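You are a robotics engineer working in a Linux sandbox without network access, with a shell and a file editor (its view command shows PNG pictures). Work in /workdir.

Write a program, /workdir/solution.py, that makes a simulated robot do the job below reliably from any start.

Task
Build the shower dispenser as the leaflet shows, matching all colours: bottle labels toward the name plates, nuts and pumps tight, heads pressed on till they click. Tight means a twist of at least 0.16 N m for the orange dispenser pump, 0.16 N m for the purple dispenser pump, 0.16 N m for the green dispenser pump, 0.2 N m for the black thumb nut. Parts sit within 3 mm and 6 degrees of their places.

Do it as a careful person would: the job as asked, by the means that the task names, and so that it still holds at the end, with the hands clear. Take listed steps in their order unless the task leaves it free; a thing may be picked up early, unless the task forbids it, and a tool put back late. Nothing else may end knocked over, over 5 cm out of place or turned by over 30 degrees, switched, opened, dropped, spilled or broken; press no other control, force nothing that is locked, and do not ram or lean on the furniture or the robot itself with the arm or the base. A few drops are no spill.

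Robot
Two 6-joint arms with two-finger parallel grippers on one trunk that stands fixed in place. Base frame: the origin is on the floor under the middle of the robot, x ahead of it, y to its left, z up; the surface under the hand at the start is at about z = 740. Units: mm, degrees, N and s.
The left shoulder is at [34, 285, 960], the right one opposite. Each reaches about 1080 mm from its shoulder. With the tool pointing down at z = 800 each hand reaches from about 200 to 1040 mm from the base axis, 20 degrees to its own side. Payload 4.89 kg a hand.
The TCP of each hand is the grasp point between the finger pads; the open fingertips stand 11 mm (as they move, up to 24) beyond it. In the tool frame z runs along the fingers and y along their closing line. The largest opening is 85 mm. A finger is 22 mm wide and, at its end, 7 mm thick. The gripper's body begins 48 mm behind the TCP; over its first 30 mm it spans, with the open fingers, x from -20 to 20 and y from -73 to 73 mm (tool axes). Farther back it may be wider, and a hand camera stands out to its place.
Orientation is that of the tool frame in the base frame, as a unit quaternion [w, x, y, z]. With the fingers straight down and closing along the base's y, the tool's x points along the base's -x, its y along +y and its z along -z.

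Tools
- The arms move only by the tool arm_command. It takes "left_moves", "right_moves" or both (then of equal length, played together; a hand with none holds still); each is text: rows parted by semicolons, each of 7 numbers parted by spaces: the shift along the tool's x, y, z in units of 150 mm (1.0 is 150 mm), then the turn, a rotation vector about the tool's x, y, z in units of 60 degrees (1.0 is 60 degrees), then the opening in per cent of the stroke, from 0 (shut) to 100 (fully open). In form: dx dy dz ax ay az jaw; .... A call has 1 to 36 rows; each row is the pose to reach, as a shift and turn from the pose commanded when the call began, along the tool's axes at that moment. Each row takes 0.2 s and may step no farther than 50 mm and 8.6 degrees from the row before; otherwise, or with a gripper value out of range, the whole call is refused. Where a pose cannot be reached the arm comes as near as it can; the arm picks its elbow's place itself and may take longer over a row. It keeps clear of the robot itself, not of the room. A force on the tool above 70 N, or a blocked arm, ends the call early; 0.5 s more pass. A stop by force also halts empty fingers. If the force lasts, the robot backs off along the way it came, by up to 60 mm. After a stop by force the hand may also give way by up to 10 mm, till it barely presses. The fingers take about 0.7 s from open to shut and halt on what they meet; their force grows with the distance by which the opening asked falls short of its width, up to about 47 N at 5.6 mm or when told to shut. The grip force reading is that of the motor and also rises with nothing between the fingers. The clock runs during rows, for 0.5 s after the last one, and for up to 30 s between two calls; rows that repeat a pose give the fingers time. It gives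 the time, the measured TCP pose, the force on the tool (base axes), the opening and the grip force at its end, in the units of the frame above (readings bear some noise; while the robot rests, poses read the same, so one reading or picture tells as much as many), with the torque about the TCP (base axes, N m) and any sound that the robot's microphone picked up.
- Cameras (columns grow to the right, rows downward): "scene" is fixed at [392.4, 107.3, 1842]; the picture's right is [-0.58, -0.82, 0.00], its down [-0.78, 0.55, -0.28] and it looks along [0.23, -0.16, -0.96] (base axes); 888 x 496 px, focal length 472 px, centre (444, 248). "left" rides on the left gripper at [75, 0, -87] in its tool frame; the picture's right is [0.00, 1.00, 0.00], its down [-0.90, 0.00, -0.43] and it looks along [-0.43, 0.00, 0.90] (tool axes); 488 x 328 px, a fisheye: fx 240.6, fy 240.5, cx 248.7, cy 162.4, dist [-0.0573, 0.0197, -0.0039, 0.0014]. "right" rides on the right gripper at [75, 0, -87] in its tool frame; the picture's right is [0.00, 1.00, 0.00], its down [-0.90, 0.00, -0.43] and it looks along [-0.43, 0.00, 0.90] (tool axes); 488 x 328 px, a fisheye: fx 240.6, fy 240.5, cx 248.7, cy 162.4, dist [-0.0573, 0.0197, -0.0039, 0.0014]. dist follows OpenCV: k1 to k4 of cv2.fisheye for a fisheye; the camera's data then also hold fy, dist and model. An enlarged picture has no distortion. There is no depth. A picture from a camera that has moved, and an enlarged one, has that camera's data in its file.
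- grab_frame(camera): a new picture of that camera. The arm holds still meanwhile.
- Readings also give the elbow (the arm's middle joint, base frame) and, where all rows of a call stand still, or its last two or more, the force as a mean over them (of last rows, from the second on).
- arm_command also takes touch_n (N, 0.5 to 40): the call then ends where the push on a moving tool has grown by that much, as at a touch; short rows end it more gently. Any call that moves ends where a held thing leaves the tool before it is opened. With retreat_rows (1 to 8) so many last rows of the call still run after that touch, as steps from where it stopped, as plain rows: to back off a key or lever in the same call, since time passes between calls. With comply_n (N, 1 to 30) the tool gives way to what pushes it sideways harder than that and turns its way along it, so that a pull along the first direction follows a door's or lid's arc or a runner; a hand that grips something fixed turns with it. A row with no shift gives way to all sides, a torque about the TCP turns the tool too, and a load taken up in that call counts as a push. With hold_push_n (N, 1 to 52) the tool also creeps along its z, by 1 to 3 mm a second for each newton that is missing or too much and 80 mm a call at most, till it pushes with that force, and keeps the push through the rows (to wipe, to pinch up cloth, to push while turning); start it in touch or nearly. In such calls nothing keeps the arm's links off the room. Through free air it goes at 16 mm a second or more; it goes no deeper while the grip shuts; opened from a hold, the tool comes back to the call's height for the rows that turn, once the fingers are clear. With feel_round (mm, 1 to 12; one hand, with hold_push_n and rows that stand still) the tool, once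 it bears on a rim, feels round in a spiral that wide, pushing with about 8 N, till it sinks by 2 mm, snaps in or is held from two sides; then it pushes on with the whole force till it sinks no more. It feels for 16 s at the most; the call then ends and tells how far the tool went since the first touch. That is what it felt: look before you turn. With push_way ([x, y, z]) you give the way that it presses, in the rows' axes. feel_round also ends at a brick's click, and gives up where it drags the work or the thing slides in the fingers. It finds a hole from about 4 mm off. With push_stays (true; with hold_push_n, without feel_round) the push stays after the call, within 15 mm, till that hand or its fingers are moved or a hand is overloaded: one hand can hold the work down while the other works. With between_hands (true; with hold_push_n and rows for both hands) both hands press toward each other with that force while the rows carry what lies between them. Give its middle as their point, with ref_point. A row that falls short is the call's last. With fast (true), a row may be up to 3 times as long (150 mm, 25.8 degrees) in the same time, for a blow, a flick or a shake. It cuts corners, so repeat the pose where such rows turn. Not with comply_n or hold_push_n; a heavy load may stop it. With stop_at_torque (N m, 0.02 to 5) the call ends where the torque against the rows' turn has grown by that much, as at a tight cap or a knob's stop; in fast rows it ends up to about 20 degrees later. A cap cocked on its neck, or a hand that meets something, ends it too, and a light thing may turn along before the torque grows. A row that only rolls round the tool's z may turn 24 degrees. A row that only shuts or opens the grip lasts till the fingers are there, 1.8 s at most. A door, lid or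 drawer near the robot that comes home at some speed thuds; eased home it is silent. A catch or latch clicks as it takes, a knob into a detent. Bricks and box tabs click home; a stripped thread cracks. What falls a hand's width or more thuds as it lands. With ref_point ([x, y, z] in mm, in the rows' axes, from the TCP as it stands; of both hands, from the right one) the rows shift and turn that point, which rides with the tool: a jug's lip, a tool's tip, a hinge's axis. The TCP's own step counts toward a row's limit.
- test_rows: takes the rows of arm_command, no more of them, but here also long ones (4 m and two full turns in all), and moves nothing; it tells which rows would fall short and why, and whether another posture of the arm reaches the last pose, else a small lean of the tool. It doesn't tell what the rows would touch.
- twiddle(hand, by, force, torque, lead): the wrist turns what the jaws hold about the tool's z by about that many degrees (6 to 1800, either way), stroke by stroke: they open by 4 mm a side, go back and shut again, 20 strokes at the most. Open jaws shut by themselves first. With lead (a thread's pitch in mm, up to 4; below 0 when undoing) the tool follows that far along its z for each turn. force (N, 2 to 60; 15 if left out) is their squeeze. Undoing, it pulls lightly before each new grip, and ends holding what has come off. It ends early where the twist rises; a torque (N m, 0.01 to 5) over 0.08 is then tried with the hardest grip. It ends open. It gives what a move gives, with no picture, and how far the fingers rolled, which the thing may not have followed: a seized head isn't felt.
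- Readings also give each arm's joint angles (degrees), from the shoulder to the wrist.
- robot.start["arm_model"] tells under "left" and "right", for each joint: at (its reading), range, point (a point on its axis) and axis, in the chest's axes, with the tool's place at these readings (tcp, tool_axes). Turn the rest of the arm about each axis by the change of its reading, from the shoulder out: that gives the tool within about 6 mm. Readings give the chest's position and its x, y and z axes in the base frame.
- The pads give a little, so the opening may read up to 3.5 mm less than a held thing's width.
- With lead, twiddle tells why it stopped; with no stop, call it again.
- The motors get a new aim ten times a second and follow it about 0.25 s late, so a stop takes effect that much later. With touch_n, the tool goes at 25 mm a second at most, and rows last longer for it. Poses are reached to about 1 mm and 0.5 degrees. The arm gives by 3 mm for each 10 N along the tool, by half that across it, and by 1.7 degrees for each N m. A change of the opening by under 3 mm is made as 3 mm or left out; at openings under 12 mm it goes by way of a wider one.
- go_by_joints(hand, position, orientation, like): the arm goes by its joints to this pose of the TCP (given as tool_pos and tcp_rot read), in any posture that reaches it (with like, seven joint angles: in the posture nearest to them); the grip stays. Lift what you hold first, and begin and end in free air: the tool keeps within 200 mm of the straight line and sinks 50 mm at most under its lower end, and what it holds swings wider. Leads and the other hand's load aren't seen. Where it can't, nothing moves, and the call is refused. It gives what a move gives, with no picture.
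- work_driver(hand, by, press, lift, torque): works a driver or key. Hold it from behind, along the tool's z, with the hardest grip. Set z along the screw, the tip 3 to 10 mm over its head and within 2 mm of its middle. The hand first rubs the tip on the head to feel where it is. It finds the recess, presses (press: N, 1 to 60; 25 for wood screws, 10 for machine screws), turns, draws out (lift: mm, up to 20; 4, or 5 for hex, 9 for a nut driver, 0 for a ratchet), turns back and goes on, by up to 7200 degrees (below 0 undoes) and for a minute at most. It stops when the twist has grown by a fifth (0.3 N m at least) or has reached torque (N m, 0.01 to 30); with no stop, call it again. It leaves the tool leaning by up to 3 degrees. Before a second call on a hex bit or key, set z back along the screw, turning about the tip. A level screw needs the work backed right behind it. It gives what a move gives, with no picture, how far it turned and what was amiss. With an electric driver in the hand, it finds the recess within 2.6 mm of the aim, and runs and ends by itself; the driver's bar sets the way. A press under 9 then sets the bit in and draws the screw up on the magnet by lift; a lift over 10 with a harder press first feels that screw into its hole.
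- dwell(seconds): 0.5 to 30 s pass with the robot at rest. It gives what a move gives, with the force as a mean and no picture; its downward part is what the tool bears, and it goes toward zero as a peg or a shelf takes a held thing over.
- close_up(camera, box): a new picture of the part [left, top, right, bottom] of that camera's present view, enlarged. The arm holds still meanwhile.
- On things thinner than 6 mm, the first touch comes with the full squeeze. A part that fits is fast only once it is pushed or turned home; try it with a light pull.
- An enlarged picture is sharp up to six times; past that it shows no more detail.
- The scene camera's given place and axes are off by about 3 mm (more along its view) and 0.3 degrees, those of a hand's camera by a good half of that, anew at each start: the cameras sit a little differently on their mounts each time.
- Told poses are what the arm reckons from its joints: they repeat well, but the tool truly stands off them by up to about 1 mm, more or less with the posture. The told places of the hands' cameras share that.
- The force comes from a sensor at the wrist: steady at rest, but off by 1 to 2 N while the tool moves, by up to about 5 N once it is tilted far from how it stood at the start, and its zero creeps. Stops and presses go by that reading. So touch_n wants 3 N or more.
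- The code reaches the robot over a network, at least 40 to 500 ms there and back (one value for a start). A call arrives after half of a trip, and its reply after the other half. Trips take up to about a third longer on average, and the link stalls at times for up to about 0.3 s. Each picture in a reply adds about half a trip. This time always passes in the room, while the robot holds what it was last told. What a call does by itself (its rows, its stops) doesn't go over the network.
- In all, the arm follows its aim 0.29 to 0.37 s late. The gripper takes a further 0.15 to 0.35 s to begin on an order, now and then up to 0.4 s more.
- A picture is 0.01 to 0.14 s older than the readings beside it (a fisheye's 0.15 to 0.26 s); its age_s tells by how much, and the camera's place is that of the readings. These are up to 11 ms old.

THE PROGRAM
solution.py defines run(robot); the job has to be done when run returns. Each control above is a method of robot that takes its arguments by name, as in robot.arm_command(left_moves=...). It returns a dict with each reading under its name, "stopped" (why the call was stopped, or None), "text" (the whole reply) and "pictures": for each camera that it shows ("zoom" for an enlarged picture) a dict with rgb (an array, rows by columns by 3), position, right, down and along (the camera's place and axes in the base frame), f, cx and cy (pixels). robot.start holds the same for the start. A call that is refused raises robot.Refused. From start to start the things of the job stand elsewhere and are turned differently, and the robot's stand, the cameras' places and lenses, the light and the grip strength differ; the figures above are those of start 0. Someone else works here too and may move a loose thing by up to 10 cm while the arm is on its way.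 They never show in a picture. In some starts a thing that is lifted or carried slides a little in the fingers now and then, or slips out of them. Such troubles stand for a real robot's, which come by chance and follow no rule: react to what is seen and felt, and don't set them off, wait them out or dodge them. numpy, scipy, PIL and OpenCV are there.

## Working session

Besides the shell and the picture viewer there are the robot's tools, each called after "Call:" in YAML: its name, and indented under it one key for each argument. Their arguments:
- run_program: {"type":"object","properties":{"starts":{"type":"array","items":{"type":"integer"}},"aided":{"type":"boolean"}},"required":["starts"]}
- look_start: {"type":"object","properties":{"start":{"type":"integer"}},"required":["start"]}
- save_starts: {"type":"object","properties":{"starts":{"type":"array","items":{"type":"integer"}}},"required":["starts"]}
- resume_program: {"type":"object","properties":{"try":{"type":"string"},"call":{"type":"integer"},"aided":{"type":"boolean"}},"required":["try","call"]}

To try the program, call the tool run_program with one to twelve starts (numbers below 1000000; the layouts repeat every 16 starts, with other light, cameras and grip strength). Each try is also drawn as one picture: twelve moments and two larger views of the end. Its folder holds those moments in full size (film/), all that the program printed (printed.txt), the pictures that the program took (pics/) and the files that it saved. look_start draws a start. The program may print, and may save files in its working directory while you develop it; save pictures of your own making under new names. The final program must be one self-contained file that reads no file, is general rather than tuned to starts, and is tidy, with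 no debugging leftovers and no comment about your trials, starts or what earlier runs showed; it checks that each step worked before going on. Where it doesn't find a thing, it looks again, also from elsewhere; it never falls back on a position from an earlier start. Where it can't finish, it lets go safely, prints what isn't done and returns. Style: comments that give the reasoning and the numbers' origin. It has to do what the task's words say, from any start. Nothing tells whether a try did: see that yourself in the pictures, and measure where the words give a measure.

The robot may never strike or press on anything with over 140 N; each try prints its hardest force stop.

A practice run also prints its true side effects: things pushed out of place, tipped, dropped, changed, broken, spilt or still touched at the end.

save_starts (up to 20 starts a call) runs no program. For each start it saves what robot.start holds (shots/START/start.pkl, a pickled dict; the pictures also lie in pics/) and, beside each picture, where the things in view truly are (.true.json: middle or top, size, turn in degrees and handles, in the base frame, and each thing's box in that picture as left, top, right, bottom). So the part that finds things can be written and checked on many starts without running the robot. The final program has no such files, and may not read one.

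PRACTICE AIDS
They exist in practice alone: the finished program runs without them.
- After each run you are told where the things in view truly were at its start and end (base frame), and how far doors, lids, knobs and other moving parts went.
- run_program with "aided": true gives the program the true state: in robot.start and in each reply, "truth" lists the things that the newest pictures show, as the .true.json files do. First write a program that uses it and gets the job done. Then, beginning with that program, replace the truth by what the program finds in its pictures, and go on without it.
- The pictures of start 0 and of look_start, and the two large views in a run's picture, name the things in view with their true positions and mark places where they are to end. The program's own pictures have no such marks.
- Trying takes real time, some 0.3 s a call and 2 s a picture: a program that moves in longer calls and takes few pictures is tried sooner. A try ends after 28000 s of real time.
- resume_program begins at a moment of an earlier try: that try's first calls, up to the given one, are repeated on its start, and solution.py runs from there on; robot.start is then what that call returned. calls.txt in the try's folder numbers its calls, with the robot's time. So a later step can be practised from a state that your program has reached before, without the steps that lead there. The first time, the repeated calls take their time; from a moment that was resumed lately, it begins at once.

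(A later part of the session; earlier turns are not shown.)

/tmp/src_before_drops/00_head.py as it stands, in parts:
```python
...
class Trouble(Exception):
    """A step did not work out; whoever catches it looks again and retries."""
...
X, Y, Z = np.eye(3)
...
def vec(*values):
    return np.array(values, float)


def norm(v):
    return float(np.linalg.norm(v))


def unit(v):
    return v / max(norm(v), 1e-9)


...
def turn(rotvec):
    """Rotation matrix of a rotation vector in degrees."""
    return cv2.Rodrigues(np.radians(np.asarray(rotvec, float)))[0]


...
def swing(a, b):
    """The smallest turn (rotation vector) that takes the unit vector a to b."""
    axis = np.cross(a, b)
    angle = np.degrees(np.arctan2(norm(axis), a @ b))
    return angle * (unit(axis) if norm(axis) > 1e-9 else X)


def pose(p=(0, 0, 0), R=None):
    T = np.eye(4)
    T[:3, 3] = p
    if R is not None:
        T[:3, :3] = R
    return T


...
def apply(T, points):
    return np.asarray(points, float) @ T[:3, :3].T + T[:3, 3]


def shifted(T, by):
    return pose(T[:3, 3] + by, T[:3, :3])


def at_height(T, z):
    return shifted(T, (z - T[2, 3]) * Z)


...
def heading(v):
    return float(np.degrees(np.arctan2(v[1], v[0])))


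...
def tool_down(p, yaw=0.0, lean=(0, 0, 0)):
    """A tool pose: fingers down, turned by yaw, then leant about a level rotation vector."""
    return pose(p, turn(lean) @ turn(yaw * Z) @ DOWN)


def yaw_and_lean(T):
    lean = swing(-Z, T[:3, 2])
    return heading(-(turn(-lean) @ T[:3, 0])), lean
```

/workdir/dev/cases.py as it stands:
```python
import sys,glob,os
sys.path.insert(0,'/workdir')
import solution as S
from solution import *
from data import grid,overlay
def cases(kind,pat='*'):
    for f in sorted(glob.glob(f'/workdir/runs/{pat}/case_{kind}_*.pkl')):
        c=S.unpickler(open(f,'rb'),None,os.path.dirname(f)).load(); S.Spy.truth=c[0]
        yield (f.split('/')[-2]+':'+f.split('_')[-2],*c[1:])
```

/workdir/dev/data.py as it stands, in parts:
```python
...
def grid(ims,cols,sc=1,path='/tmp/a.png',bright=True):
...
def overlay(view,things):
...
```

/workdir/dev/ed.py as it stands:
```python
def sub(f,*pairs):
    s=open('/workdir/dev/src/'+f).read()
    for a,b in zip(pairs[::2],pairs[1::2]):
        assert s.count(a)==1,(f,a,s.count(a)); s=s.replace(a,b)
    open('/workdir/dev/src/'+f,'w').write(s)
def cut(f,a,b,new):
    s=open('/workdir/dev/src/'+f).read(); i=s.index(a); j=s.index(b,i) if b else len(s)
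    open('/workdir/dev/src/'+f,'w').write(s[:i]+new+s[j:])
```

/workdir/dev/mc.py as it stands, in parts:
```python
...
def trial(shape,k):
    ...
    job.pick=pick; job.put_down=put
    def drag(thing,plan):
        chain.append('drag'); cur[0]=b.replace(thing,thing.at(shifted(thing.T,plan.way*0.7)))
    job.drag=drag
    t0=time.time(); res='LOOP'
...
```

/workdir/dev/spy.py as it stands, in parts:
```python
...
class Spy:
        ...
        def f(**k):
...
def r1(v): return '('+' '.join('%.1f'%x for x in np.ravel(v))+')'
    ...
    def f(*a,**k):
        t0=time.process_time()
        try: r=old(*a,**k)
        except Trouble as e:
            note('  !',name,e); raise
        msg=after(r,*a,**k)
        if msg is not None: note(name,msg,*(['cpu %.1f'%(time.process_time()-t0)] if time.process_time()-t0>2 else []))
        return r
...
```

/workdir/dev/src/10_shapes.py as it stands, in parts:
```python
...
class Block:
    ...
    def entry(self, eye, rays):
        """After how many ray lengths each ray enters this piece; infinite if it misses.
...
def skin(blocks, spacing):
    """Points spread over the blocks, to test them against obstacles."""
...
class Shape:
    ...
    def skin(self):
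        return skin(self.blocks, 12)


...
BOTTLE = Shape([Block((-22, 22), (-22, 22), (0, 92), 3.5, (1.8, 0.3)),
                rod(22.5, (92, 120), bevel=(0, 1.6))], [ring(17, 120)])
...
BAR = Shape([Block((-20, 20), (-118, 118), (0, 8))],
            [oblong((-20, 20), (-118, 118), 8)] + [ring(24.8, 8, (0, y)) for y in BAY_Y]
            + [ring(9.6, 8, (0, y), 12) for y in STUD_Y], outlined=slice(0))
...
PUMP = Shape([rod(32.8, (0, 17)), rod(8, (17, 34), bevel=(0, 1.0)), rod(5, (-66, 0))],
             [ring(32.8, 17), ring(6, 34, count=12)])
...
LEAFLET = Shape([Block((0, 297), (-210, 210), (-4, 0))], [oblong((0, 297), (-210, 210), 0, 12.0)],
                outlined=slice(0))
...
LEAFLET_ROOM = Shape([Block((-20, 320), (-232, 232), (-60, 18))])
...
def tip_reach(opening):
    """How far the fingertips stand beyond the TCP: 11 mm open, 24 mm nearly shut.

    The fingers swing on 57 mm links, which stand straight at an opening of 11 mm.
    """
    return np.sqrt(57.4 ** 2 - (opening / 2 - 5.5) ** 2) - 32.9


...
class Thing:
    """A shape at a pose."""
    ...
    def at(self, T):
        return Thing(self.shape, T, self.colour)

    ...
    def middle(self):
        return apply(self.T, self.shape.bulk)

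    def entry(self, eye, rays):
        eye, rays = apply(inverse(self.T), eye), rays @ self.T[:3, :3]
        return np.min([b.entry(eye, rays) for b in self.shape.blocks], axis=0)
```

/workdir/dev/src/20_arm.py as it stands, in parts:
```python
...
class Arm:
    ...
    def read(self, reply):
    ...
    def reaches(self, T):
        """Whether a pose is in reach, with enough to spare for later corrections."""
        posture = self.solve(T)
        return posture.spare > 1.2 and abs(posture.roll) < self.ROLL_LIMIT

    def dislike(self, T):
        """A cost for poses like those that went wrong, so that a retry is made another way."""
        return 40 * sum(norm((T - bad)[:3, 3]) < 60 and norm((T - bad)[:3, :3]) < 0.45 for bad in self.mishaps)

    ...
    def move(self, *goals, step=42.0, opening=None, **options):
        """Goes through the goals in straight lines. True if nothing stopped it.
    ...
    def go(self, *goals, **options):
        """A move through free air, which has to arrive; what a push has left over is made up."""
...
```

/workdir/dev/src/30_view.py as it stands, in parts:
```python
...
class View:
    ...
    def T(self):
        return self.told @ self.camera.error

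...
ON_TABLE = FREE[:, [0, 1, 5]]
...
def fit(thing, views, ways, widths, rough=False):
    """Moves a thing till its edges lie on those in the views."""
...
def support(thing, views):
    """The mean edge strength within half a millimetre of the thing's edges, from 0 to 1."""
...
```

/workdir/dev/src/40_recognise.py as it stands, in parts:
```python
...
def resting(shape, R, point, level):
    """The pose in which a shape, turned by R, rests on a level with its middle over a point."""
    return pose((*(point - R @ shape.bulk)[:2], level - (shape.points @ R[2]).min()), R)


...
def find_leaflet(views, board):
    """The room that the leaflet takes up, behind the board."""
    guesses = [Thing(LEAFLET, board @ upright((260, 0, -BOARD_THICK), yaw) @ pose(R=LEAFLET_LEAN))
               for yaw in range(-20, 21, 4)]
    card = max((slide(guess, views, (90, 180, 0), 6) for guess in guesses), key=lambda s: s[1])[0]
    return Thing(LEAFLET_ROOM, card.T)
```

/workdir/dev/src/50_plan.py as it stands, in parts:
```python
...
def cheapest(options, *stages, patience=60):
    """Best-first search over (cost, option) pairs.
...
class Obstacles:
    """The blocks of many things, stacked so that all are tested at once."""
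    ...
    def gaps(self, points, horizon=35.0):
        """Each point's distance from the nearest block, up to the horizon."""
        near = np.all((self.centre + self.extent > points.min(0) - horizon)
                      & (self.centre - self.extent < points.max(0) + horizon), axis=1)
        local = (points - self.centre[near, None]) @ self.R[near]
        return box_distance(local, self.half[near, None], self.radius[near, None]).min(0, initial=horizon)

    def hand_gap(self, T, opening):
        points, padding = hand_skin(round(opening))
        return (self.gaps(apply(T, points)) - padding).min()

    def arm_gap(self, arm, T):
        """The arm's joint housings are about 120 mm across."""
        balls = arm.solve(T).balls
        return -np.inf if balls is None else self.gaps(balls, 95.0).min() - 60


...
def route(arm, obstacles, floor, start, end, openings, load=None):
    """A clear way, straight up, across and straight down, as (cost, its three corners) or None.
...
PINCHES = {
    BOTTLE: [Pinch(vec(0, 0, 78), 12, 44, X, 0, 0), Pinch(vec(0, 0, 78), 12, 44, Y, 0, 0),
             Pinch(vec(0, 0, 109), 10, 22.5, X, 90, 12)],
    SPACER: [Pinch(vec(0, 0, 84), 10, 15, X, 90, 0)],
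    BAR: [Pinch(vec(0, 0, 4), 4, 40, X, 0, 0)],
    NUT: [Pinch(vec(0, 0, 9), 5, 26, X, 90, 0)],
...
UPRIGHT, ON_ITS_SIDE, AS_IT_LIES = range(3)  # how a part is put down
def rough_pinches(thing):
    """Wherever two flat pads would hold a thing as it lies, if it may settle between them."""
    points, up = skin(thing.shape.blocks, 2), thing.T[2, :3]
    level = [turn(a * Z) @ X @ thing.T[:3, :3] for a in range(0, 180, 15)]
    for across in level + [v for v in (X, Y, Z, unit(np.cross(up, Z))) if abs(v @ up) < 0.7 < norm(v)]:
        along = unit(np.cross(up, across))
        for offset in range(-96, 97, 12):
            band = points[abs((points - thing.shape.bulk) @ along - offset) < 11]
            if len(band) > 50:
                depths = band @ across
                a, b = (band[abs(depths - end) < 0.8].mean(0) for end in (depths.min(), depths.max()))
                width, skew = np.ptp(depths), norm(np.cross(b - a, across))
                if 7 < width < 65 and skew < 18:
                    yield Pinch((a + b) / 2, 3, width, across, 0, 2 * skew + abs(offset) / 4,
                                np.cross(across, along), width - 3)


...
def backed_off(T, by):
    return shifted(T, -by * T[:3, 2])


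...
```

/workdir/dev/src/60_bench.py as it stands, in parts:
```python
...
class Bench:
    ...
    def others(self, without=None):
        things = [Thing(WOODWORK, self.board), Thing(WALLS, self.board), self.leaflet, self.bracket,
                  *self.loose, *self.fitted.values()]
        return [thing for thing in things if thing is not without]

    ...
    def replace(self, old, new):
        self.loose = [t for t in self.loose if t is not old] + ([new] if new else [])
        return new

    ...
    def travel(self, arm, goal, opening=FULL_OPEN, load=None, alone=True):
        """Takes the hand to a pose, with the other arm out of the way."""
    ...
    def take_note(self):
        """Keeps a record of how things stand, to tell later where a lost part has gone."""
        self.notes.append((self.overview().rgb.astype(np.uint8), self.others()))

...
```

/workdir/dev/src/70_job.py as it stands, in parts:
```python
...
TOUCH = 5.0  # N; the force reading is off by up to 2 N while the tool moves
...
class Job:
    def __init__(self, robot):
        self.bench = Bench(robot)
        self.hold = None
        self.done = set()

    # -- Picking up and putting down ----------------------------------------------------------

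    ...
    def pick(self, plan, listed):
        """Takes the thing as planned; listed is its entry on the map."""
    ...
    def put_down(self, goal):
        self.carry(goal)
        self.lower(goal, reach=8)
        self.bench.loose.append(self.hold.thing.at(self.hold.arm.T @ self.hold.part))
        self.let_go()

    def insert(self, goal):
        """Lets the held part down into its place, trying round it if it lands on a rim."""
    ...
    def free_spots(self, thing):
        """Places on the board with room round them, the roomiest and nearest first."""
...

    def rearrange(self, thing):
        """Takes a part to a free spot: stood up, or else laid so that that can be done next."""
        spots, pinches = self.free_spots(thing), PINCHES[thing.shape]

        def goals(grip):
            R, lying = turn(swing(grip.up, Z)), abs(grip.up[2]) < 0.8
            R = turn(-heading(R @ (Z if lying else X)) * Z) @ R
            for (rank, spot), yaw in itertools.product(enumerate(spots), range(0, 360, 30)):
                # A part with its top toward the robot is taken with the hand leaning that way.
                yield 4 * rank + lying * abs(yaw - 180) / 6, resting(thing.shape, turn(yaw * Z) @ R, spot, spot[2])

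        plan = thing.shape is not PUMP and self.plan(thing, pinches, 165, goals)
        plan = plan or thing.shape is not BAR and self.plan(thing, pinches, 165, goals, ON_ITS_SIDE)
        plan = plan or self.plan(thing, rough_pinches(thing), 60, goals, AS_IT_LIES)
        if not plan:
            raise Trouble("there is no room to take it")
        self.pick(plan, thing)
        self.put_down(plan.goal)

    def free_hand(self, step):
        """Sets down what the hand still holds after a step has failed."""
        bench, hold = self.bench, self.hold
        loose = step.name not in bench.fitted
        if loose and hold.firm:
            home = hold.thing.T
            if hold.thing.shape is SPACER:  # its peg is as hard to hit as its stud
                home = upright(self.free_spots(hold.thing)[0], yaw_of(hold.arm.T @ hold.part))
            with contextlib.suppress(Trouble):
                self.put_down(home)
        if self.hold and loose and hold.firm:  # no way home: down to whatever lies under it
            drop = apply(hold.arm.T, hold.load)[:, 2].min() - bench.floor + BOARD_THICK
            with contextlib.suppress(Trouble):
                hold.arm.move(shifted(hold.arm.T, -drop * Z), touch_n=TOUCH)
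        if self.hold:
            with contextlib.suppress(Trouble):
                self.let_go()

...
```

Call:
run_program:
  starts: [52,81,57,24,13,70]
  aided: true

```text
start 52: the program ran to its end; ended at 87 s after 33 calls; force stops 0; side effects: none; picture: runs/020_start52/film.png
truly, at the start (base frame, mm): orange dispenser bottle middle [658.0, 107.0, 809.0], turned -95.0 degrees; purple dispenser bottle middle [640.0, 324.0, 809.0], turned -34.0 degrees; green dispenser bottle middle [798.0, 290.0, 809.0], turned -138.0 degrees; dispenser spacer tube middle [685.0, 270.0, 796.0], turned -90.0 degrees; dispenser spacer tube middle [685.0, 190.0, 796.0], turned -90.0 degrees; dispenser lock bar middle [590.0, -40.0, 765.0], turned -90.0 degrees; orange dispenser pump middle [795.0, -320.0, 809.0], turned -90.0 degrees; orange pump head middle [621.0, -289.0, 758.0], turned -75.0 degrees; purple dispenser pump middle [795.0, -386.0, 809.0], turned -90.0 degrees; purple pump head middle [728.0, -268.0, 758.0], turned 0.0 degrees; green dispenser pump middle [795.0, -254.0, 809.0], turned -90.0 degrees; green pump head middle [739.0, -480.0, 749.0], turned -54.0 degrees; black thumb nut middle [507.0, 71.0, 747.0], turned 69.0 degrees; black thumb nut middle [564.0, -352.0, 756.0], turned -101.0 degrees; dispenser parts board middle [685.0, -40.0, 782.0], turned -90.0 degrees; dispenser bracket middle [730.0, -40.0, 809.0], turned -90.0 degrees
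truly, at the end (base frame, mm): orange dispenser bottle middle [658.0, 107.0, 809.0], turned -95.0 degrees; purple dispenser bottle middle [640.0, 324.0, 809.0], turned -34.0 degrees; green dispenser bottle middle [798.0, 290.0, 809.0], turned -138.0 degrees; dispenser spacer tube middle [685.0, 270.0, 796.0], turned -90.0 degrees; dispenser spacer tube middle [685.0, 190.0, 796.0], turned -90.0 degrees; dispenser lock bar middle [590.0, -40.0, 765.0], turned -90.0 degrees; orange dispenser pump middle [795.0, -320.0, 809.0], turned -90.0 degrees; orange pump head middle [621.0, -289.0, 758.0], turned -75.0 degrees; purple dispenser pump middle [795.0, -386.0, 809.0], turned -90.0 degrees; purple pump head middle [728.0, -268.0, 758.0], turned 0.0 degrees; green dispenser pump middle [795.0, -254.0, 809.0], turned -90.0 degrees; green pump head middle [739.0, -480.0, 749.0], turned -54.0 degrees; black thumb nut middle [507.0, 71.0, 747.0], turned 69.0 degrees; black thumb nut middle [564.0, -352.0, 756.0], turned -101.0 degrees
Not done: orange bottle, purple bottle, green bottle, right spacer, left spacer, lock bar, left nut, right nut, orange pump, purple pump, green pump, orange head, purple head, green head
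clock 86.9 calls 33

start 81: the program ran to its end; ended at 84 s after 33 calls; force stops 0; side effects: none; picture: runs/020_start81/film.png
truly, at the start (base frame, mm): orange dispenser bottle middle [599.0, 127.0, 809.0], turned 138.0 degrees; purple dispenser bottle middle [506.0, 232.0, 809.0], turned -9.0 degrees; green dispenser bottle middle [553.0, 303.0, 809.0], turned -14.0 degrees; dispenser spacer tube middle [635.0, 270.0, 796.0], turned -90.0 degrees; dispenser spacer tube middle [635.0, 190.0, 796.0], turned -90.0 degrees; dispenser lock bar middle [540.0, -40.0, 765.0], turned -90.0 degrees; orange dispenser pump middle [745.0, -320.0, 809.0], turned -90.0 degrees; orange pump head middle [694.0, -377.0, 758.0], turned 25.0 degrees; purple dispenser pump middle [745.0, -386.0, 809.0], turned -90.0 degrees; purple pump head middle [478.0, -313.0, 758.0], turned -79.0 degrees; green dispenser pump middle [745.0, -254.0, 809.0], turned -90.0 degrees; green pump head middle [744.0, -462.0, 749.0], turned 26.0 degrees; black thumb nut middle [689.0, 310.0, 756.0], turned -21.0 degrees; black thumb nut middle [575.0, -355.0, 756.0], turned 167.0 degrees; dispenser parts board middle [635.0, -40.0, 782.0], turned -90.0 degrees; dispenser bracket middle [680.0, -40.0, 809.0], turned -90.0 degrees
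truly, at the end (base frame, mm): orange dispenser bottle middle [599.0, 127.0, 809.0], turned 138.0 degrees; purple dispenser bottle middle [506.0, 232.0, 809.0], turned -9.0 degrees; green dispenser bottle middle [553.0, 303.0, 809.0], turned -14.0 degrees; dispenser spacer tube middle [635.0, 270.0, 796.0], turned -90.0 degrees; dispenser spacer tube middle [635.0, 190.0, 796.0], turned -90.0 degrees; dispenser lock bar middle [540.0, -40.0, 765.0], turned -90.0 degrees; orange dispenser pump middle [745.0, -320.0, 809.0], turned -90.0 degrees; orange pump head middle [694.0, -377.0, 758.0], turned 25.0 degrees; purple dispenser pump middle [745.0, -386.0, 809.0], turned -90.0 degrees; purple pump head middle [478.0, -313.0, 758.0], turned -79.0 degrees; green dispenser pump middle [745.0, -254.0, 809.0], turned -90.0 degrees; green pump head middle [744.0, -462.0, 749.0], turned 26.0 degrees; black thumb nut middle [689.0, 310.0, 756.0], turned -21.0 degrees; black thumb nut middle [575.0, -355.0, 756.0], turned 167.0 degrees
Not done: orange bottle, purple bottle, green bottle, right spacer, left spacer, lock bar, left nut, right nut, orange pump, purple pump, green pump, orange head, purple head, green head
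clock 83.9 calls 33

start 57: the program ran to its end; ended at 90 s after 33 calls; force stops 0; side effects: none; picture: runs/020_start57/film.png
truly, at the start (base frame, mm): orange dispenser bottle middle [532.0, 141.0, 809.0], turned 9.0 degrees; purple dispenser bottle middle [817.0, 312.0, 762.0], turned 42.0 degrees; green dispenser bottle middle [502.0, 241.0, 809.0], turned 99.0 degrees; dispenser spacer tube middle [585.0, 270.0, 796.0], turned -90.0 degrees; dispenser spacer tube middle [585.0, 190.0, 796.0], turned -90.0 degrees; dispenser lock bar middle [490.0, -40.0, 765.0], turned -90.0 degrees; orange dispenser pump middle [695.0, -320.0, 809.0], turned -90.0 degrees; orange pump head middle [588.0, -422.0, 758.0], turned -111.0 degrees; purple dispenser pump middle [695.0, -386.0, 809.0], turned -90.0 degrees; purple pump head middle [404.0, -137.0, 749.0], turned -111.0 degrees; green dispenser pump middle [695.0, -254.0, 809.0], turned -90.0 degrees; green pump head middle [489.0, -296.0, 758.0], turned 37.0 degrees; black thumb nut middle [434.0, 164.0, 756.0], turned 9.0 degrees; black thumb nut middle [482.0, -349.0, 756.0], turned -117.0 degrees; dispenser parts board middle [585.0, -40.0, 782.0], turned -90.0 degrees; dispenser bracket middle [630.0, -40.0, 809.0], turned -90.0 degrees
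truly, at the end (base frame, mm): orange dispenser bottle middle [532.0, 141.0, 809.0], turned 9.0 degrees; purple dispenser bottle middle [817.0, 312.0, 762.0], turned 42.0 degrees; green dispenser bottle middle [502.0, 241.0, 809.0], turned 99.0 degrees; dispenser spacer tube middle [585.0, 270.0, 796.0], turned -90.0 degrees; dispenser spacer tube middle [585.0, 190.0, 796.0], turned -90.0 degrees; dispenser lock bar middle [490.0, -40.0, 765.0], turned -90.0 degrees; orange dispenser pump middle [695.0, -320.0, 809.0], turned -90.0 degrees; orange pump head middle [588.0, -422.0, 758.0], turned -111.0 degrees; purple dispenser pump middle [695.0, -386.0, 809.0], turned -90.0 degrees; purple pump head middle [404.0, -137.0, 749.0], turned -111.0 degrees; green dispenser pump middle [695.0, -254.0, 809.0], turned -90.0 degrees; green pump head middle [489.0, -296.0, 758.0], turned 37.0 degrees; black thumb nut middle [434.0, 164.0, 756.0], turned 9.0 degrees; black thumb nut middle [482.0, -349.0, 756.0], turned -117.0 degrees
Not done: orange bottle, purple bottle, green bottle, right spacer, left spacer, lock bar, left nut, right nut, orange pump, purple pump, green pump, orange head, purple head, green head
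clock 89.9 calls 33

start 24: the program ran to its end; ended at 83 s after 33 calls; force stops 0; side effects: none; picture: runs/020_start24/film.png
truly, at the start (base frame, mm): orange dispenser bottle middle [695.0, 305.0, 809.0], turned -90.0 degrees; purple dispenser bottle middle [643.0, 428.0, 809.0], turned -150.0 degrees; green dispenser bottle middle [445.0, 322.0, 809.0], turned 158.0 degrees; dispenser spacer tube middle [585.0, 420.0, 796.0], turned -90.0 degrees; dispenser spacer tube middle [585.0, 340.0, 796.0], turned -90.0 degrees; dispenser lock bar middle [490.0, 110.0, 765.0], turned -90.0 degrees; orange dispenser pump middle [695.0, -170.0, 809.0], turned -90.0 degrees; orange pump head middle [632.0, -185.0, 758.0], turned -25.0 degrees; purple dispenser pump middle [695.0, -236.0, 809.0], turned -90.0 degrees; purple pump head middle [747.0, -134.0, 758.0], turned 90.0 degrees; green dispenser pump middle [695.0, -104.0, 809.0], turned -90.0 degrees; green pump head middle [470.0, -267.0, 758.0], turned -8.0 degrees; black thumb nut middle [631.0, 349.0, 756.0], turned -46.0 degrees; black thumb nut middle [548.0, -296.0, 752.0], turned 175.0 degrees; dispenser parts board middle [585.0, 110.0, 782.0], turned -90.0 degrees; dispenser bracket middle [630.0, 110.0, 809.0], turned -90.0 degrees
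truly, at the end (base frame, mm): orange dispenser bottle middle [695.0, 305.0, 809.0], turned -90.0 degrees; purple dispenser bottle middle [643.0, 428.0, 809.0], turned -150.0 degrees; green dispenser bottle middle [445.0, 322.0, 809.0], turned 158.0 degrees; dispenser spacer tube middle [585.0, 420.0, 796.0], turned -90.0 degrees; dispenser spacer tube middle [585.0, 340.0, 796.0], turned -90.0 degrees; dispenser lock bar middle [490.0, 110.0, 765.0], turned -90.0 degrees; orange dispenser pump middle [695.0, -170.0, 809.0], turned -90.0 degrees; orange pump head middle [632.0, -185.0, 758.0], turned -25.0 degrees; purple dispenser pump middle [695.0, -236.0, 809.0], turned -90.0 degrees; purple pump head middle [747.0, -134.0, 758.0], turned 90.0 degrees; green dispenser pump middle [695.0, -104.0, 809.0], turned -90.0 degrees; green pump head middle [470.0, -267.0, 758.0], turned -8.0 degrees; black thumb nut middle [631.0, 349.0, 756.0], turned -46.0 degrees; black thumb nut middle [548.0, -296.0, 752.0], turned 175.0 degrees
Not done: orange bottle, purple bottle, green bottle, right spacer, left spacer, lock bar, left nut, right nut, orange pump, purple pump, green pump, orange head, purple head, green head
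clock 83.4 calls 33

start 13: the program ran to its end; ended at 100 s after 33 calls; force stops 0; side effects: none; picture: runs/020_start13/film.png
truly, at the start (base frame, mm): orange dispenser bottle middle [880.0, 132.0, 809.0], turned 35.0 degrees; purple dispenser bottle middle [841.0, 323.0, 809.0], turned 11.0 degrees; green dispenser bottle middle [605.0, 237.0, 809.0], turned 76.0 degrees; dispenser spacer tube middle [735.0, 270.0, 796.0], turned -90.0 degrees; dispenser spacer tube middle [735.0, 190.0, 796.0], turned -90.0 degrees; dispenser lock bar middle [640.0, -40.0, 765.0], turned -90.0 degrees; orange dispenser pump middle [845.0, -320.0, 809.0], turned -90.0 degrees; orange pump head middle [845.0, -480.0, 749.0], turned -47.0 degrees; purple dispenser pump middle [845.0, -386.0, 809.0], turned -90.0 degrees; purple pump head middle [582.0, -156.0, 758.0], turned 134.0 degrees; green dispenser pump middle [845.0, -254.0, 809.0], turned -90.0 degrees; green pump head middle [779.0, -440.0, 749.0], turned 3.0 degrees; black thumb nut middle [666.0, 294.0, 756.0], turned -25.0 degrees; black thumb nut middle [636.0, -370.0, 756.0], turned -48.0 degrees; dispenser parts board middle [735.0, -40.0, 782.0], turned -90.0 degrees; dispenser bracket middle [780.0, -40.0, 809.0], turned -90.0 degrees
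truly, at the end (base frame, mm): orange dispenser bottle middle [880.0, 132.0, 809.0], turned 35.0 degrees; purple dispenser bottle middle [841.0, 323.0, 809.0], turned 11.0 degrees; green dispenser bottle middle [605.0, 237.0, 809.0], turned 76.0 degrees; dispenser spacer tube middle [735.0, 270.0, 796.0], turned -90.0 degrees; dispenser spacer tube middle [735.0, 190.0, 796.0], turned -90.0 degrees; dispenser lock bar middle [640.0, -40.0, 765.0], turned -90.0 degrees; orange dispenser pump middle [845.0, -320.0, 809.0], turned -90.0 degrees; orange pump head middle [845.0, -480.0, 749.0], turned -47.0 degrees; purple dispenser pump middle [845.0, -386.0, 809.0], turned -90.0 degrees; purple pump head middle [582.0, -156.0, 758.0], turned 134.0 degrees; green dispenser pump middle [845.0, -254.0, 809.0], turned -90.0 degrees; green pump head middle [779.0, -440.0, 749.0], turned 3.0 degrees; black thumb nut middle [666.0, 294.0, 756.0], turned -25.0 degrees; black thumb nut middle [636.0, -370.0, 756.0], turned -48.0 degrees
Not done: orange bottle, purple bottle, green bottle, right spacer, left spacer, lock bar, left nut, right nut, orange pump, purple pump, green pump, orange head, purple head, green head
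clock 100.1 calls 33

start 70: the program ran to its end; ended at 90 s after 33 calls; force stops 0; side effects: none; picture: runs/020_start70/film.png
truly, at the start (base frame, mm): orange dispenser bottle middle [778.0, 121.0, 809.0], turned -90.0 degrees; purple dispenser bottle middle [695.0, 425.0, 762.0], turned 27.0 degrees; green dispenser bottle middle [471.0, 14.0, 809.0], turned 139.0 degrees; dispenser spacer tube middle [635.0, 270.0, 796.0], turned -90.0 degrees; dispenser spacer tube middle [635.0, 190.0, 796.0], turned -90.0 degrees; dispenser lock bar middle [540.0, -40.0, 765.0], turned -90.0 degrees; orange dispenser pump middle [745.0, -320.0, 809.0], turned -90.0 degrees; orange pump head middle [679.0, -364.0, 758.0], turned -135.0 degrees; purple dispenser pump middle [745.0, -386.0, 809.0], turned -90.0 degrees; purple pump head middle [487.0, -381.0, 758.0], turned 127.0 degrees; green dispenser pump middle [745.0, -254.0, 809.0], turned -90.0 degrees; green pump head middle [626.0, -472.0, 749.0], turned 162.0 degrees; black thumb nut middle [767.0, 269.0, 756.0], turned -28.0 degrees; black thumb nut middle [687.0, -285.0, 756.0], turned -174.0 degrees; dispenser bracket middle [680.0, -40.0, 809.0], turned -90.0 degrees; dispenser parts board middle [635.0, -40.0, 782.0], turned -90.0 degrees
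truly, at the end (base frame, mm): orange dispenser bottle middle [778.0, 121.0, 809.0], turned -90.0 degrees; purple dispenser bottle middle [695.0, 425.0, 762.0], turned 27.0 degrees; green dispenser bottle middle [471.0, 14.0, 809.0], turned 139.0 degrees; dispenser spacer tube middle [635.0, 270.0, 796.0], turned -90.0 degrees; dispenser spacer tube middle [635.0, 190.0, 796.0], turned -90.0 degrees; dispenser lock bar middle [540.0, -40.0, 765.0], turned -90.0 degrees; orange dispenser pump middle [745.0, -320.0, 809.0], turned -90.0 degrees; orange pump head middle [679.0, -364.0, 758.0], turned -135.0 degrees; purple dispenser pump middle [745.0, -386.0, 809.0], turned -90.0 degrees; purple pump head middle [487.0, -381.0, 758.0], turned 127.0 degrees; green dispenser pump middle [745.0, -254.0, 809.0], turned -90.0 degrees; green pump head middle [626.0, -472.0, 749.0], turned 162.0 degrees; black thumb nut middle [767.0, 269.0, 756.0], turned -28.0 degrees; black thumb nut middle [687.0, -285.0, 756.0], turned -174.0 degrees
Not done: orange bottle, purple bottle, green bottle, right spacer, left spacer, lock bar, left nut, right nut, orange pump, purple pump, green pump, orange head, purple head, green head
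clock 90.0 calls 33
```

```bash
cd /workdir/dev; for d in ../runs/020_*; do echo $d; cut -c12-130 $d/dev.txt | grep -v "calibrate left"; done; cat > /tmp/t.py <<'E'
import sys; sys.path.insert(0,'/workdir/dev')
from cases import *
ims=[]
for tag,v,r in cases('leaf','020_*'):
    t=Thing(LEAFLET,r.T); f=fit(t,v,ON_TABLE,(12,9,6,5,4)); print(tag,S.r1((f.T-t.T)[:3,3]),round(heading(f.T[:3,1])-heading(t.T[:3,1]),1),round(support(f,v),2))
    ims+=[overlay(x,[t]) for x in v[1:]]
grid(ims,4,0.7)
E
python3 /tmp/t.py
```

```text
../runs/020_start13
 find_board (734.6 -38.0 749.0) 0.3
 find_leaflet (254.1 18.0 -9.0) 90
 calibrate right level 749.48 -bracket (780.4 -40.6 810.0) yaw -0.1 tilt 0.0 | err (0.4 -0.6 1.0) dyaw -0.1 ttilt 0 cam
../runs/020_start24
 find_board (588.5 111.0 749.0) 1.0
 find_leaflet (228.3 -95.5 -9.0) 99
 calibrate right level 749.25 -bracket (630.3 110.0 809.7) yaw -0.1 tilt 0.0 | err (0.3 -0.0 0.7) dyaw -0.1 ttilt 0 cam
../runs/020_start52
 find_board (686.2 -38.6 749.0) -0.0
 find_leaflet (242.0 -36.0 -9.0) 98
 calibrate right level 748.85 -bracket (730.2 -39.5 809.3) yaw 0.1 tilt 0.0 | err (0.2 0.5 0.3) dyaw 0.1 ttilt 0 cam (1
../runs/020_start57
    . arm_ l [329.5, 369.9, 1099.8] F [0.0, -0.2, 0.3] w 85.2 head pan, tilt: [-4.9, 51.7]
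    . arm_ r [329.5, -369.6, 1100.3] F [0.7, -0.2, 0.2] w 85.2 head pan, tilt: [-4.9, 51.7]
    . arm_ l [480.3, 149.1, 1230.1] F [0.6, -0.4, -0.1] w 85.2 head pan, tilt: [-4.9, 51.7]
    . arm_ l [331.2, 370.8, 1098.8] F [0.0, 0.0, 0.0] w 85.2 head pan, tilt: [-4.9, 51.7]
    . arm_ r [480.5, -149.8, 1229.6] F [0.6, -0.9, -0.5] w 85.2 head pan, tilt: [-4.9, 51.7]
    . arm_ r [330.4, -370.4, 1099.7] F [-0.1, 0.0, 0.4] w 85.2 head pan, tilt: [-4.9, 51.7]
 find_board (582.1 -40.6 749.0) -0.1
 find_leaflet (259.9 48.0 -9.0) 78
    . arm_ l [452.5, -39.6, 957.8] F [0.1, 0.0, -0.2] w 85.2 head pan, tilt: [-4.9, 51.7]
    . arm_ l [552.3, -0.9, 959.3] F [0.3, -0.3, 0.0] w 85.2 head pan, tilt: [-4.9, 51.7]
    . arm_ l [552.8, -74.8, 958.9] F [-0.1, 0.5, 0.2] w 85.2 head pan, tilt: [-4.9, 51.7]
    . arm_ l [552.1, -79.8, 958.6] F [-0.1, 0.3, -0.1] w 85.2 head pan, tilt: [-4.9, 51.7]
    . arm_ l [581.9, 89.5, 938.9] F [0.0, -1.2, 0.1] w 85.2 head pan, tilt: [-4.9, 51.7]
    . arm_ l [451.8, -40.4, 928.9] F [1.3, -1.3, 0.4] w 85.2 head pan, tilt: [-4.9, 51.7]
    . arm_ l [329.9, 369.5, 1099.4] F [0.3, -0.1, 0.1] w 85.2 head pan, tilt: [-4.9, 51.7]
    . arm_ r [454.0, -39.9, 957.7] F [0.4, -0.4, 0.1] w 85.2 head pan, tilt: [-4.9, 51.7]
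    . arm_ r [555.1, -78.6, 958.9] F [0.0, 0.0, 0.0] w 85.2 head pan, tilt: [-4.9, 51.7]
    . arm_ r [554.7, -6.1, 958.7] F [0.3, -0.7, 0.0] w 85.2 head pan, tilt: [-4.9, 51.7]
    . arm_ r [554.6, 0.8, 959.2] F [0.3, -0.6, 0.0] w 85.2 head pan, tilt: [-4.9, 51.7]
    . arm_ r [585.0, -169.7, 938.2] F [-0.1, -0.8, 0.6] w 85.2 head pan, tilt: [-4.9, 51.7]
    . arm_ r [453.9, -39.0, 929.0] F [0.8, -1.5, -0.4] w 85.2 head pan, tilt: [-4.9, 51.7]
 calibrate right level 748.67 -bracket (630.0 -39.5 809.2) yaw -0.0 tilt 0.0 | err (-0.0 0.5 0.2) dyaw -0.0 ttilt 0 cam
    . arm_ r [329.6, -370.2, 1099.6] F [0.8, -0.1, 0.0] w 85.2 head pan, tilt: [-4.9, 51.7]
../runs/020_start70
 find_board (632.3 -43.4 749.0) -0.2
 find_leaflet (235.8 77.9 -9.0) 82
 calibrate right level 748.81 -bracket (680.4 -39.5 809.3) yaw 0.1 tilt 0.0 | err (0.4 0.5 0.3) dyaw 0.1 ttilt 0 cam (1
../runs/020_start81
 find_board (634.5 -39.2 749.0) 0.2
 find_leaflet (236.0 0.1 -9.0) 90
 calibrate right level 749.13 -bracket (680.9 -39.8 809.6) yaw -0.2 tilt 0.0 | err (0.9 0.2 0.6) dyaw -0.2 ttilt 0 cam 
020_start13:0009 (-0.0 -2.7 0.0) 0.7 0.6
020_start24:0009 (-1.0 -0.2 0.0) -1.1 0.52
020_start52:0009 (-6.3 0.5 0.0) 1.3 0.62
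020_start57:0009 (1.1 -3.8 0.0) 1.1 0.64
020_start70:0009 (-2.5 -3.6 0.0) 0.3 0.62
020_start81:0009 (-5.9 -1.6 0.0) 0.8 0.59
```

View /tmp/a.png

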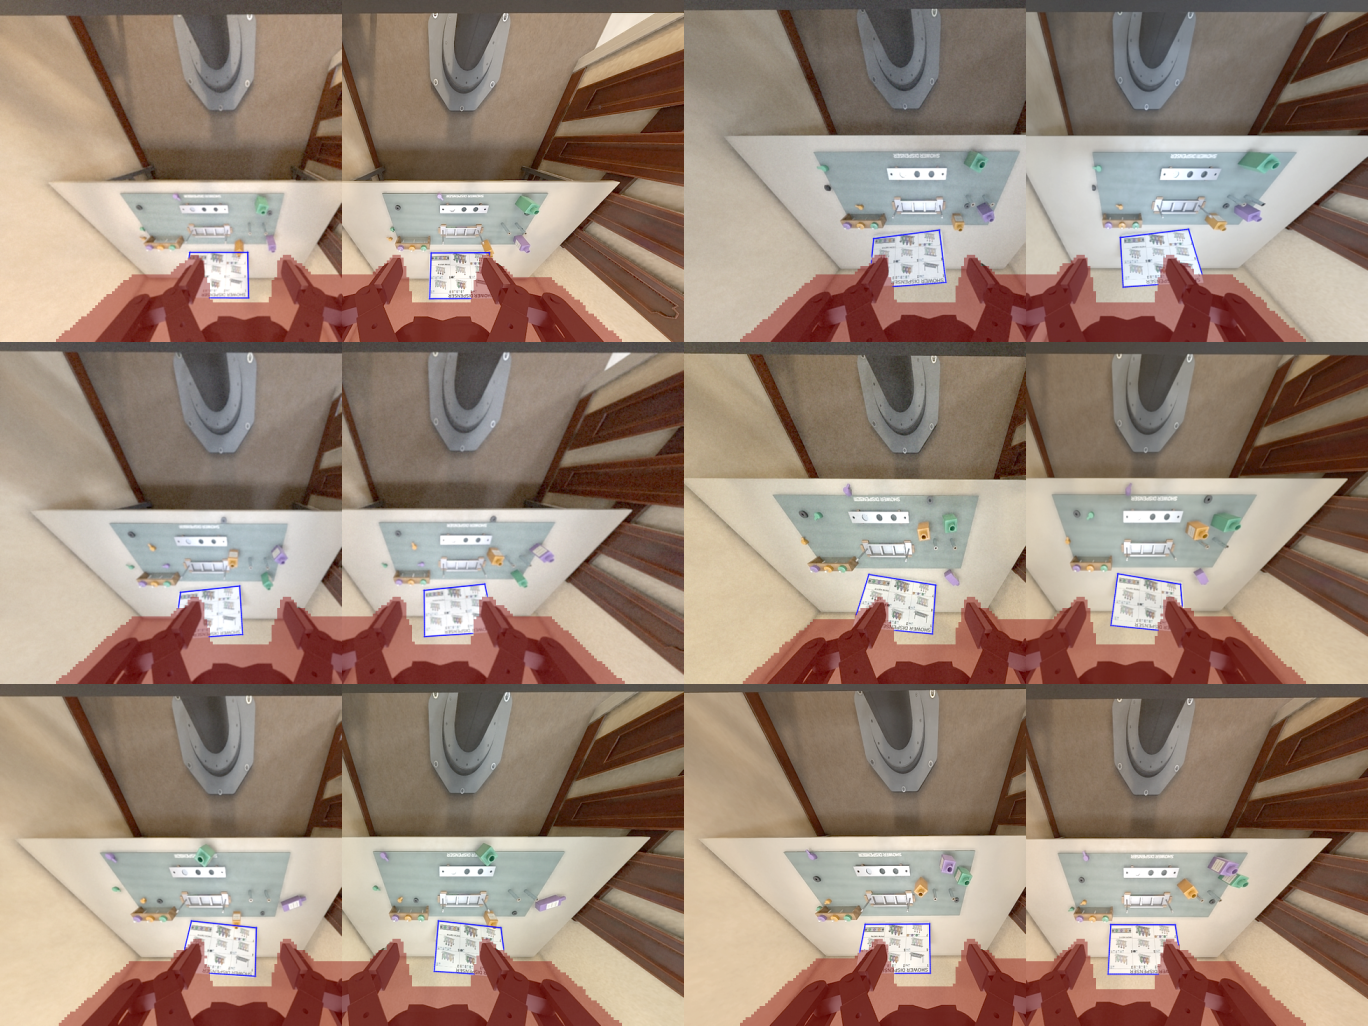

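```bash
cd /workdir/dev; cat > /tmp/e.py <<'E'
from ed import *
sub('40_recognise.py','return Thing(LEAFLET_ROOM, card.T)','return Thing(LEAFLET_ROOM, fit(card, views, ON_TABLE, (12, 9, 6, 5)).T)')
sub('50_plan.py','range(-96, 97, 12)','range(-60, 61, 12)','if 7 < width < 65 and skew < 18:','if 7 < width < 65 and skew < min(0.3 * width, 7):  # within the pads\' friction')
s=open('src/50_plan.py').read()
s+='''

# T is the tool's pose as its shut fingertips meet the thing, way the shift that follows.
Drag = collections.namedtuple("Drag", "arm T way")


def plan_drag(arms, ground, others, floor, thing):
    """How fingertips pressed on a thing can draw it away from tall neighbours, or None."""
    room, everything, ground = Obstacles(others), Obstacles(ground + others), Obstacles(ground)
    body = apply(thing.T, skin(thing.shape.blocks, 5))
    over = apply(thing.T, thing.shape.blocks[0].centre + (thing.shape is BAR) * 29 * Y) + 200 * Z  # between two holes
    top = over - Z * thing.entry(over, -Z[None])[0]
    least = min(everything.gaps(body).min(), 0) - 1.5
    rolls = thing.shape not in (BAR, BOTTLE) and abs(thing.T[2, 2]) < 0.7
    tips = np.array([(x, y, tip_reach(0)) for x in (-11, 11) for y in (-8, 8)])

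    def openness(shift):
        return room.gaps(at_height(thing.T, floor + 60)[None, :3, 3] + thing.middle - thing.T[:3, 3] + shift, 110.0)[0]

    def ways():
        for way in (turn(a * Z) @ X for a in range(0, 360, 15)):
            # What rolls out from under the fingers does not get far.
            share = 1 - 0.8 * rolls * norm(np.cross(way, thing.T[:3, 2]))
            for length in range(5, 165, 5):
                beyond = vec(*(top + (length + 50) * way)[:2], floor - 30)
                if everything.gaps(body + length * way).min() < least or ground.gaps(beyond[None])[0] > 0:
                    break
                gain = openness(length * way) - openness(0)
                if length % 20 == 0 and gain > 8:
                    yield 0.1 * length - share * gain, length * way

    def stances(way):
        leans = [0 * X] + [angle * turn(a * Z) @ X for angle in (20, 35, 50) for a in range(0, 360, 45)]
        for yaw, lean in itertools.product(range(-135, 181, 45), leans):
            R = tool_down(top, yaw, lean)[:3, :3]
            heights = tips @ R[2]
            T = pose(top - R @ tips[heights < heights.min() + 0.5].mean(0), R)
            yield 0.5 * norm(lean), Drag(None, T, way)

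    def has_room(drag):
        path = [shifted(drag.T, f * drag.way) for f in (0, 0.25, 0.5, 0.75, 1)]
        path += [backed_off(shifted(T, 5 * Z), back) for T in path[::4] for back in (25, 50)]
        if all(everything.hand_gap(T, 0) > 2 for T in path) and Obstacles([thing]).hand_gap(drag.T, 0) > -1.5:
            for arm in arms:
                if all(arm.reaches(T) and everything.arm_gap(arm, T) > 12 for T in path):
                    yield norm(top - arm.shoulder) / 30 + arm.dislike(drag.T), drag._replace(arm=arm)

    def has_route(drag):
        ready = backed_off(shifted(drag.T, 5 * Z), 50)
        if route(drag.arm, everything, floor, ready, ready, [0, 0]):
            yield 0, drag

    return cheapest(ways(), stances, has_room, has_route)
'''
s=s.replace("return room.gaps(at_height(thing.T, floor + 60)[None, :3, 3] + thing.middle - thing.T[:3, 3] + shift, 110.0)[0]","return room.gaps((vec(*thing.middle[:2], floor + 60) + shift)[None], 110.0)[0]")
open('src/50_plan.py','w').write(s)
cut('70_job.py','    def rearrange(','    def free_hand(','''    def move_aside(self, thing, lay):
        """Takes a part to a free spot and puts it down in a given way; False if it can't be done."""
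        spots = self.free_spots(thing)

        def goals(grip):
            R, lying = turn(swing(grip.up, Z)), abs(grip.up[2]) < 0.8
            R = turn(-heading(R @ (Z if lying else X)) * Z) @ R
            for (rank, spot), yaw in itertools.product(enumerate(spots), range(0, 360, 30)):
                # A part with its top toward the robot is taken with the hand leaning that way.
                yield 4 * rank + lying * abs(yaw - 180) / 6, resting(thing.shape, turn(yaw * Z) @ R, spot, spot[2])

        pinches, lean = (rough_pinches(thing), 60) if lay == AS_IT_LIES else (PINCHES[thing.shape], 165)
        plan = self.plan(thing, pinches, lean, goals, lay)
        if plan:
            self.pick(plan, thing)
            self.put_down(plan.goal)
        return bool(plan)

    def drag(self, thing):
        """Draws a part out of a tight spot with the shut fingertips; False if it can't be done."""
        bench = self.bench
        plan = plan_drag(bench.arms, bench.ground(), bench.others(thing), bench.floor, thing)
        if plan:
            arm, T, way = plan
            bench.take_note()
            bench.travel(arm, backed_off(shifted(T, 5 * Z), 50), opening=0)
            arm.mishaps.append(T)  # should it take a second drag, that is made another way
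            if arm.move(shifted(T, 5 * Z), touch_n=TOUCH):
                arm.move(shifted(T, -4 * Z), step=1.5, touch_n=TOUCH)
                arm.move(shifted(arm.T, way), step=6.0, hold_push_n=8, push_way=(-arm.T[2, :3]).tolist())
                bench.replace(thing, thing.at(shifted(thing.T, way)))
            arm.go(shifted(arm.T, 8 * Z), backed_off(shifted(arm.T, 8 * Z), 50))
            arm.way_in = []
        return bool(plan)

    def rearrange(self, thing):
        """Stands a part up at a free spot, or else does what comes nearest to that."""
        if thing.shape is not PUMP and self.move_aside(thing, UPRIGHT):
            return
        if thing.shape is not BAR and self.move_aside(thing, ON_ITS_SIDE):
            return
        for _ in range(2):  # the last resorts are less sure, so they take turns
            self.dragging = not self.dragging
            if self.drag(thing) if self.dragging else self.move_aside(thing, AS_IT_LIES):
                return
        raise Trouble("there is no room to take it")

''')
sub('70_job.py','''        self.done = set()
''','''        self.done = set()
        self.dragging = True
''')
E
PYTHONPATH=. python3 /tmp/e.py; ./build.sh; python3 - <<'E'
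s=open('/workdir/dev/mc.py').read()
s=s.replace('''    def drag(thing,plan):
        chain.append('drag'); cur[0]=b.replace(thing,thing.at(shifted(thing.T,plan.way*0.7)))
''','''    def drag(thing):
        p=plan_drag(b.arms,b.ground(),b.others(thing),b.floor,thing)
        if not p: return False
        y,l=yaw_and_lean(p.T); chain.append(f'drag({np.round(p.way[:2])} y{y:.0f} l{norm(l):.0f})')
        share=1-0.8*(shape not in(BAR,BOTTLE) and abs(thing.T[2,2])<.7)*norm(np.cross(unit(p.way),thing.T[:3,2]))
        T=shifted(thing.T,p.way*share)
        if shape is BAR:
            F=resting(BAR,turn(swing(T[:3,2],Z))@T[:3,:3],apply(T,BAR.bulk),b.floor)
            if Obstacles(b.others(thing)).gaps(apply(F,skin(BAR.blocks,4))).min()>0: T=F
        cur[0]=b.replace(thing,thing.at(T)); return True
''')
open('/workdir/dev/mc.py','w').write(s)
E
export OMP_NUM_THREADS=1; (timeout 570 python3 mc.py BAR 0,1,2,3,4,5,7,8,10,11,12,13,15,16,17,18,19,20,21,23,24 > /tmp/m1.txt 2>&1 &) ; (timeout 200 python3 mc.py SPACER 24,94; timeout 360 python3 mc.py PUMP 42,50,59,70,72,74,77,79,82,101,103) > /tmp/m2.txt 2>&1; sleep 5; cat /tmp/m1.txt /tmp/m2.txt
```

```text
2297 ../solution.py
BAR ok   0 rel [-37.   2.   4.] tilt 0 axis 95: rough(w40 l45) 3s
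BAR ok   1 rel [-24.  -2.   8.] tilt 12 axis 99: drag([-14.  14.] y-135 l20) rough(w40 l30) 11s
BAR ok   2 rel [-50. -37.  12.] tilt 4 axis 107: rough(w40 l0) 14s
BAR ok   3 rel [-45.  -9.   4.] tilt 0 axis 87: rough(w40 l45) 4s
BAR ok   4 rel [-31.  12.   4.] tilt 0 axis 85: rough(w60 l60) 5s
BAR ok   5 rel [-44.  12.   4.] tilt 0 axis 94: rough(w40 l45) 3s
BAR ok   7 rel [-60.  -7.  16.] tilt 4 axis 97: rough(w40 l4) 2s
BAR ok   8 rel [-12.  14.  18.] tilt 16 axis 100: rough(w40 l34) 4s
BAR ok  10 rel [-67.   4.  15.] tilt 16 axis 92: rough(w41 l0) 11s
BAR ok  11 rel [ 0. -8. 28.] tilt 33 axis 86: drag([-60.   0.] y-90 l35) 5s
BAR ok  12 rel [-16.  -2.   7.] tilt 8 axis 90: rough(w54 l60) 1s
BAR ok  13 rel [-3. -8. 18.] tilt 40 axis 96: rough(w54 l45) 1s
BAR ok  15 rel [  0. -14.  28.] tilt 37 axis 87: drag([ -41. -155.] y-90 l35) 7s
BAR ok  16 rel [-11.  15.  15.] tilt 32 axis 84: rough(w58 l45) 1s
BAR FAIL  17 rel [-69. -19.  15.] tilt 36 axis 90: drag([-5. 19.] y-135 l20) 4s
BAR ok  18 rel [ 4. -0. 18.] tilt 40 axis 90: rough(w43 l60) 1s
BAR ok  19 rel [-21. -10.  10.] tilt 0 axis 102: rough(w40 l60) 5s
BAR ok  20 rel [-2.  5. 19.] tilt 24 axis 84: drag([-41. 155.] y-90 l35) 13s
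BAR ok  21 rel [-31.  25.  14.] tilt 8 axis 78: rough(w63 l30) 1s
BAR ok  23 rel [-46.  12.  10.] tilt 16 axis 94: rough(w24 l30) 2s
BAR ok  24 rel [-47.  -3.  10.] tilt 16 axis 87: drag([  -0. -160.] y-135 l20) 2s
BAR {'ok rough': 15, 'ok drag rough': 1, 'ok drag': 4, 'FAIL drag': 1}
SPACER ok  24 rel [-64.  62.   7.] tilt 90 axis -96: drag([26. 97.] y-90 l0) side(w15 l15) 9s
SPACER ok  94 rel [ -0. -15.   7.] tilt 90 axis 94: drag([-31. 116.] y-90 l35) 11s
SPACER {'ok drag side': 1, 'ok drag': 1}
PUMP FAIL  42 rel [ 110. -219.   17.] tilt 78 axis -133: 5s
PUMP ok  50 rel [  92. -158.   16.] tilt 90 axis -127: drag([-155.  -41.] y-90 l20) 10s
PUMP ok  59 rel [  89. -321.   16.] tilt 90 axis -24: drag([-139.   80.] y-90 l50) 8s
PUMP ok  70 rel [ 123. -164.   16.] tilt 90 axis 165: drag([-10.  39.] y180 l35) drag([-160.    0.] y90 l0) 21s
PUMP FAIL  72 rel [ 120. -232.   16.] tilt 90 axis 112: 16s
PUMP ok  74 rel [ 114. -138.   16.] tilt 90 axis -171: drag([-155.  -41.] y-90 l20) 13s
PUMP FAIL  77 rel [ 145. -283.   16.] tilt 90 axis -105: 13s
PUMP FAIL  79 rel [ 122. -218.   16.] tilt 90 axis 45: 10s
PUMP ok  82 rel [  90. -124.   16.] tilt 90 axis -101: drag([71. 71.] y-45 l20) side(w33 l21) 21s
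PUMP FAIL 101 rel [ 100. -268.   16.] tilt 90 axis -120: 11s
PUMP FAIL 103 rel [ 126. -244.   16.] tilt 90 axis 37: 5s
PUMP {'FAIL ': 6, 'ok drag': 3, 'ok drag drag': 1, 'ok drag side': 1}
```

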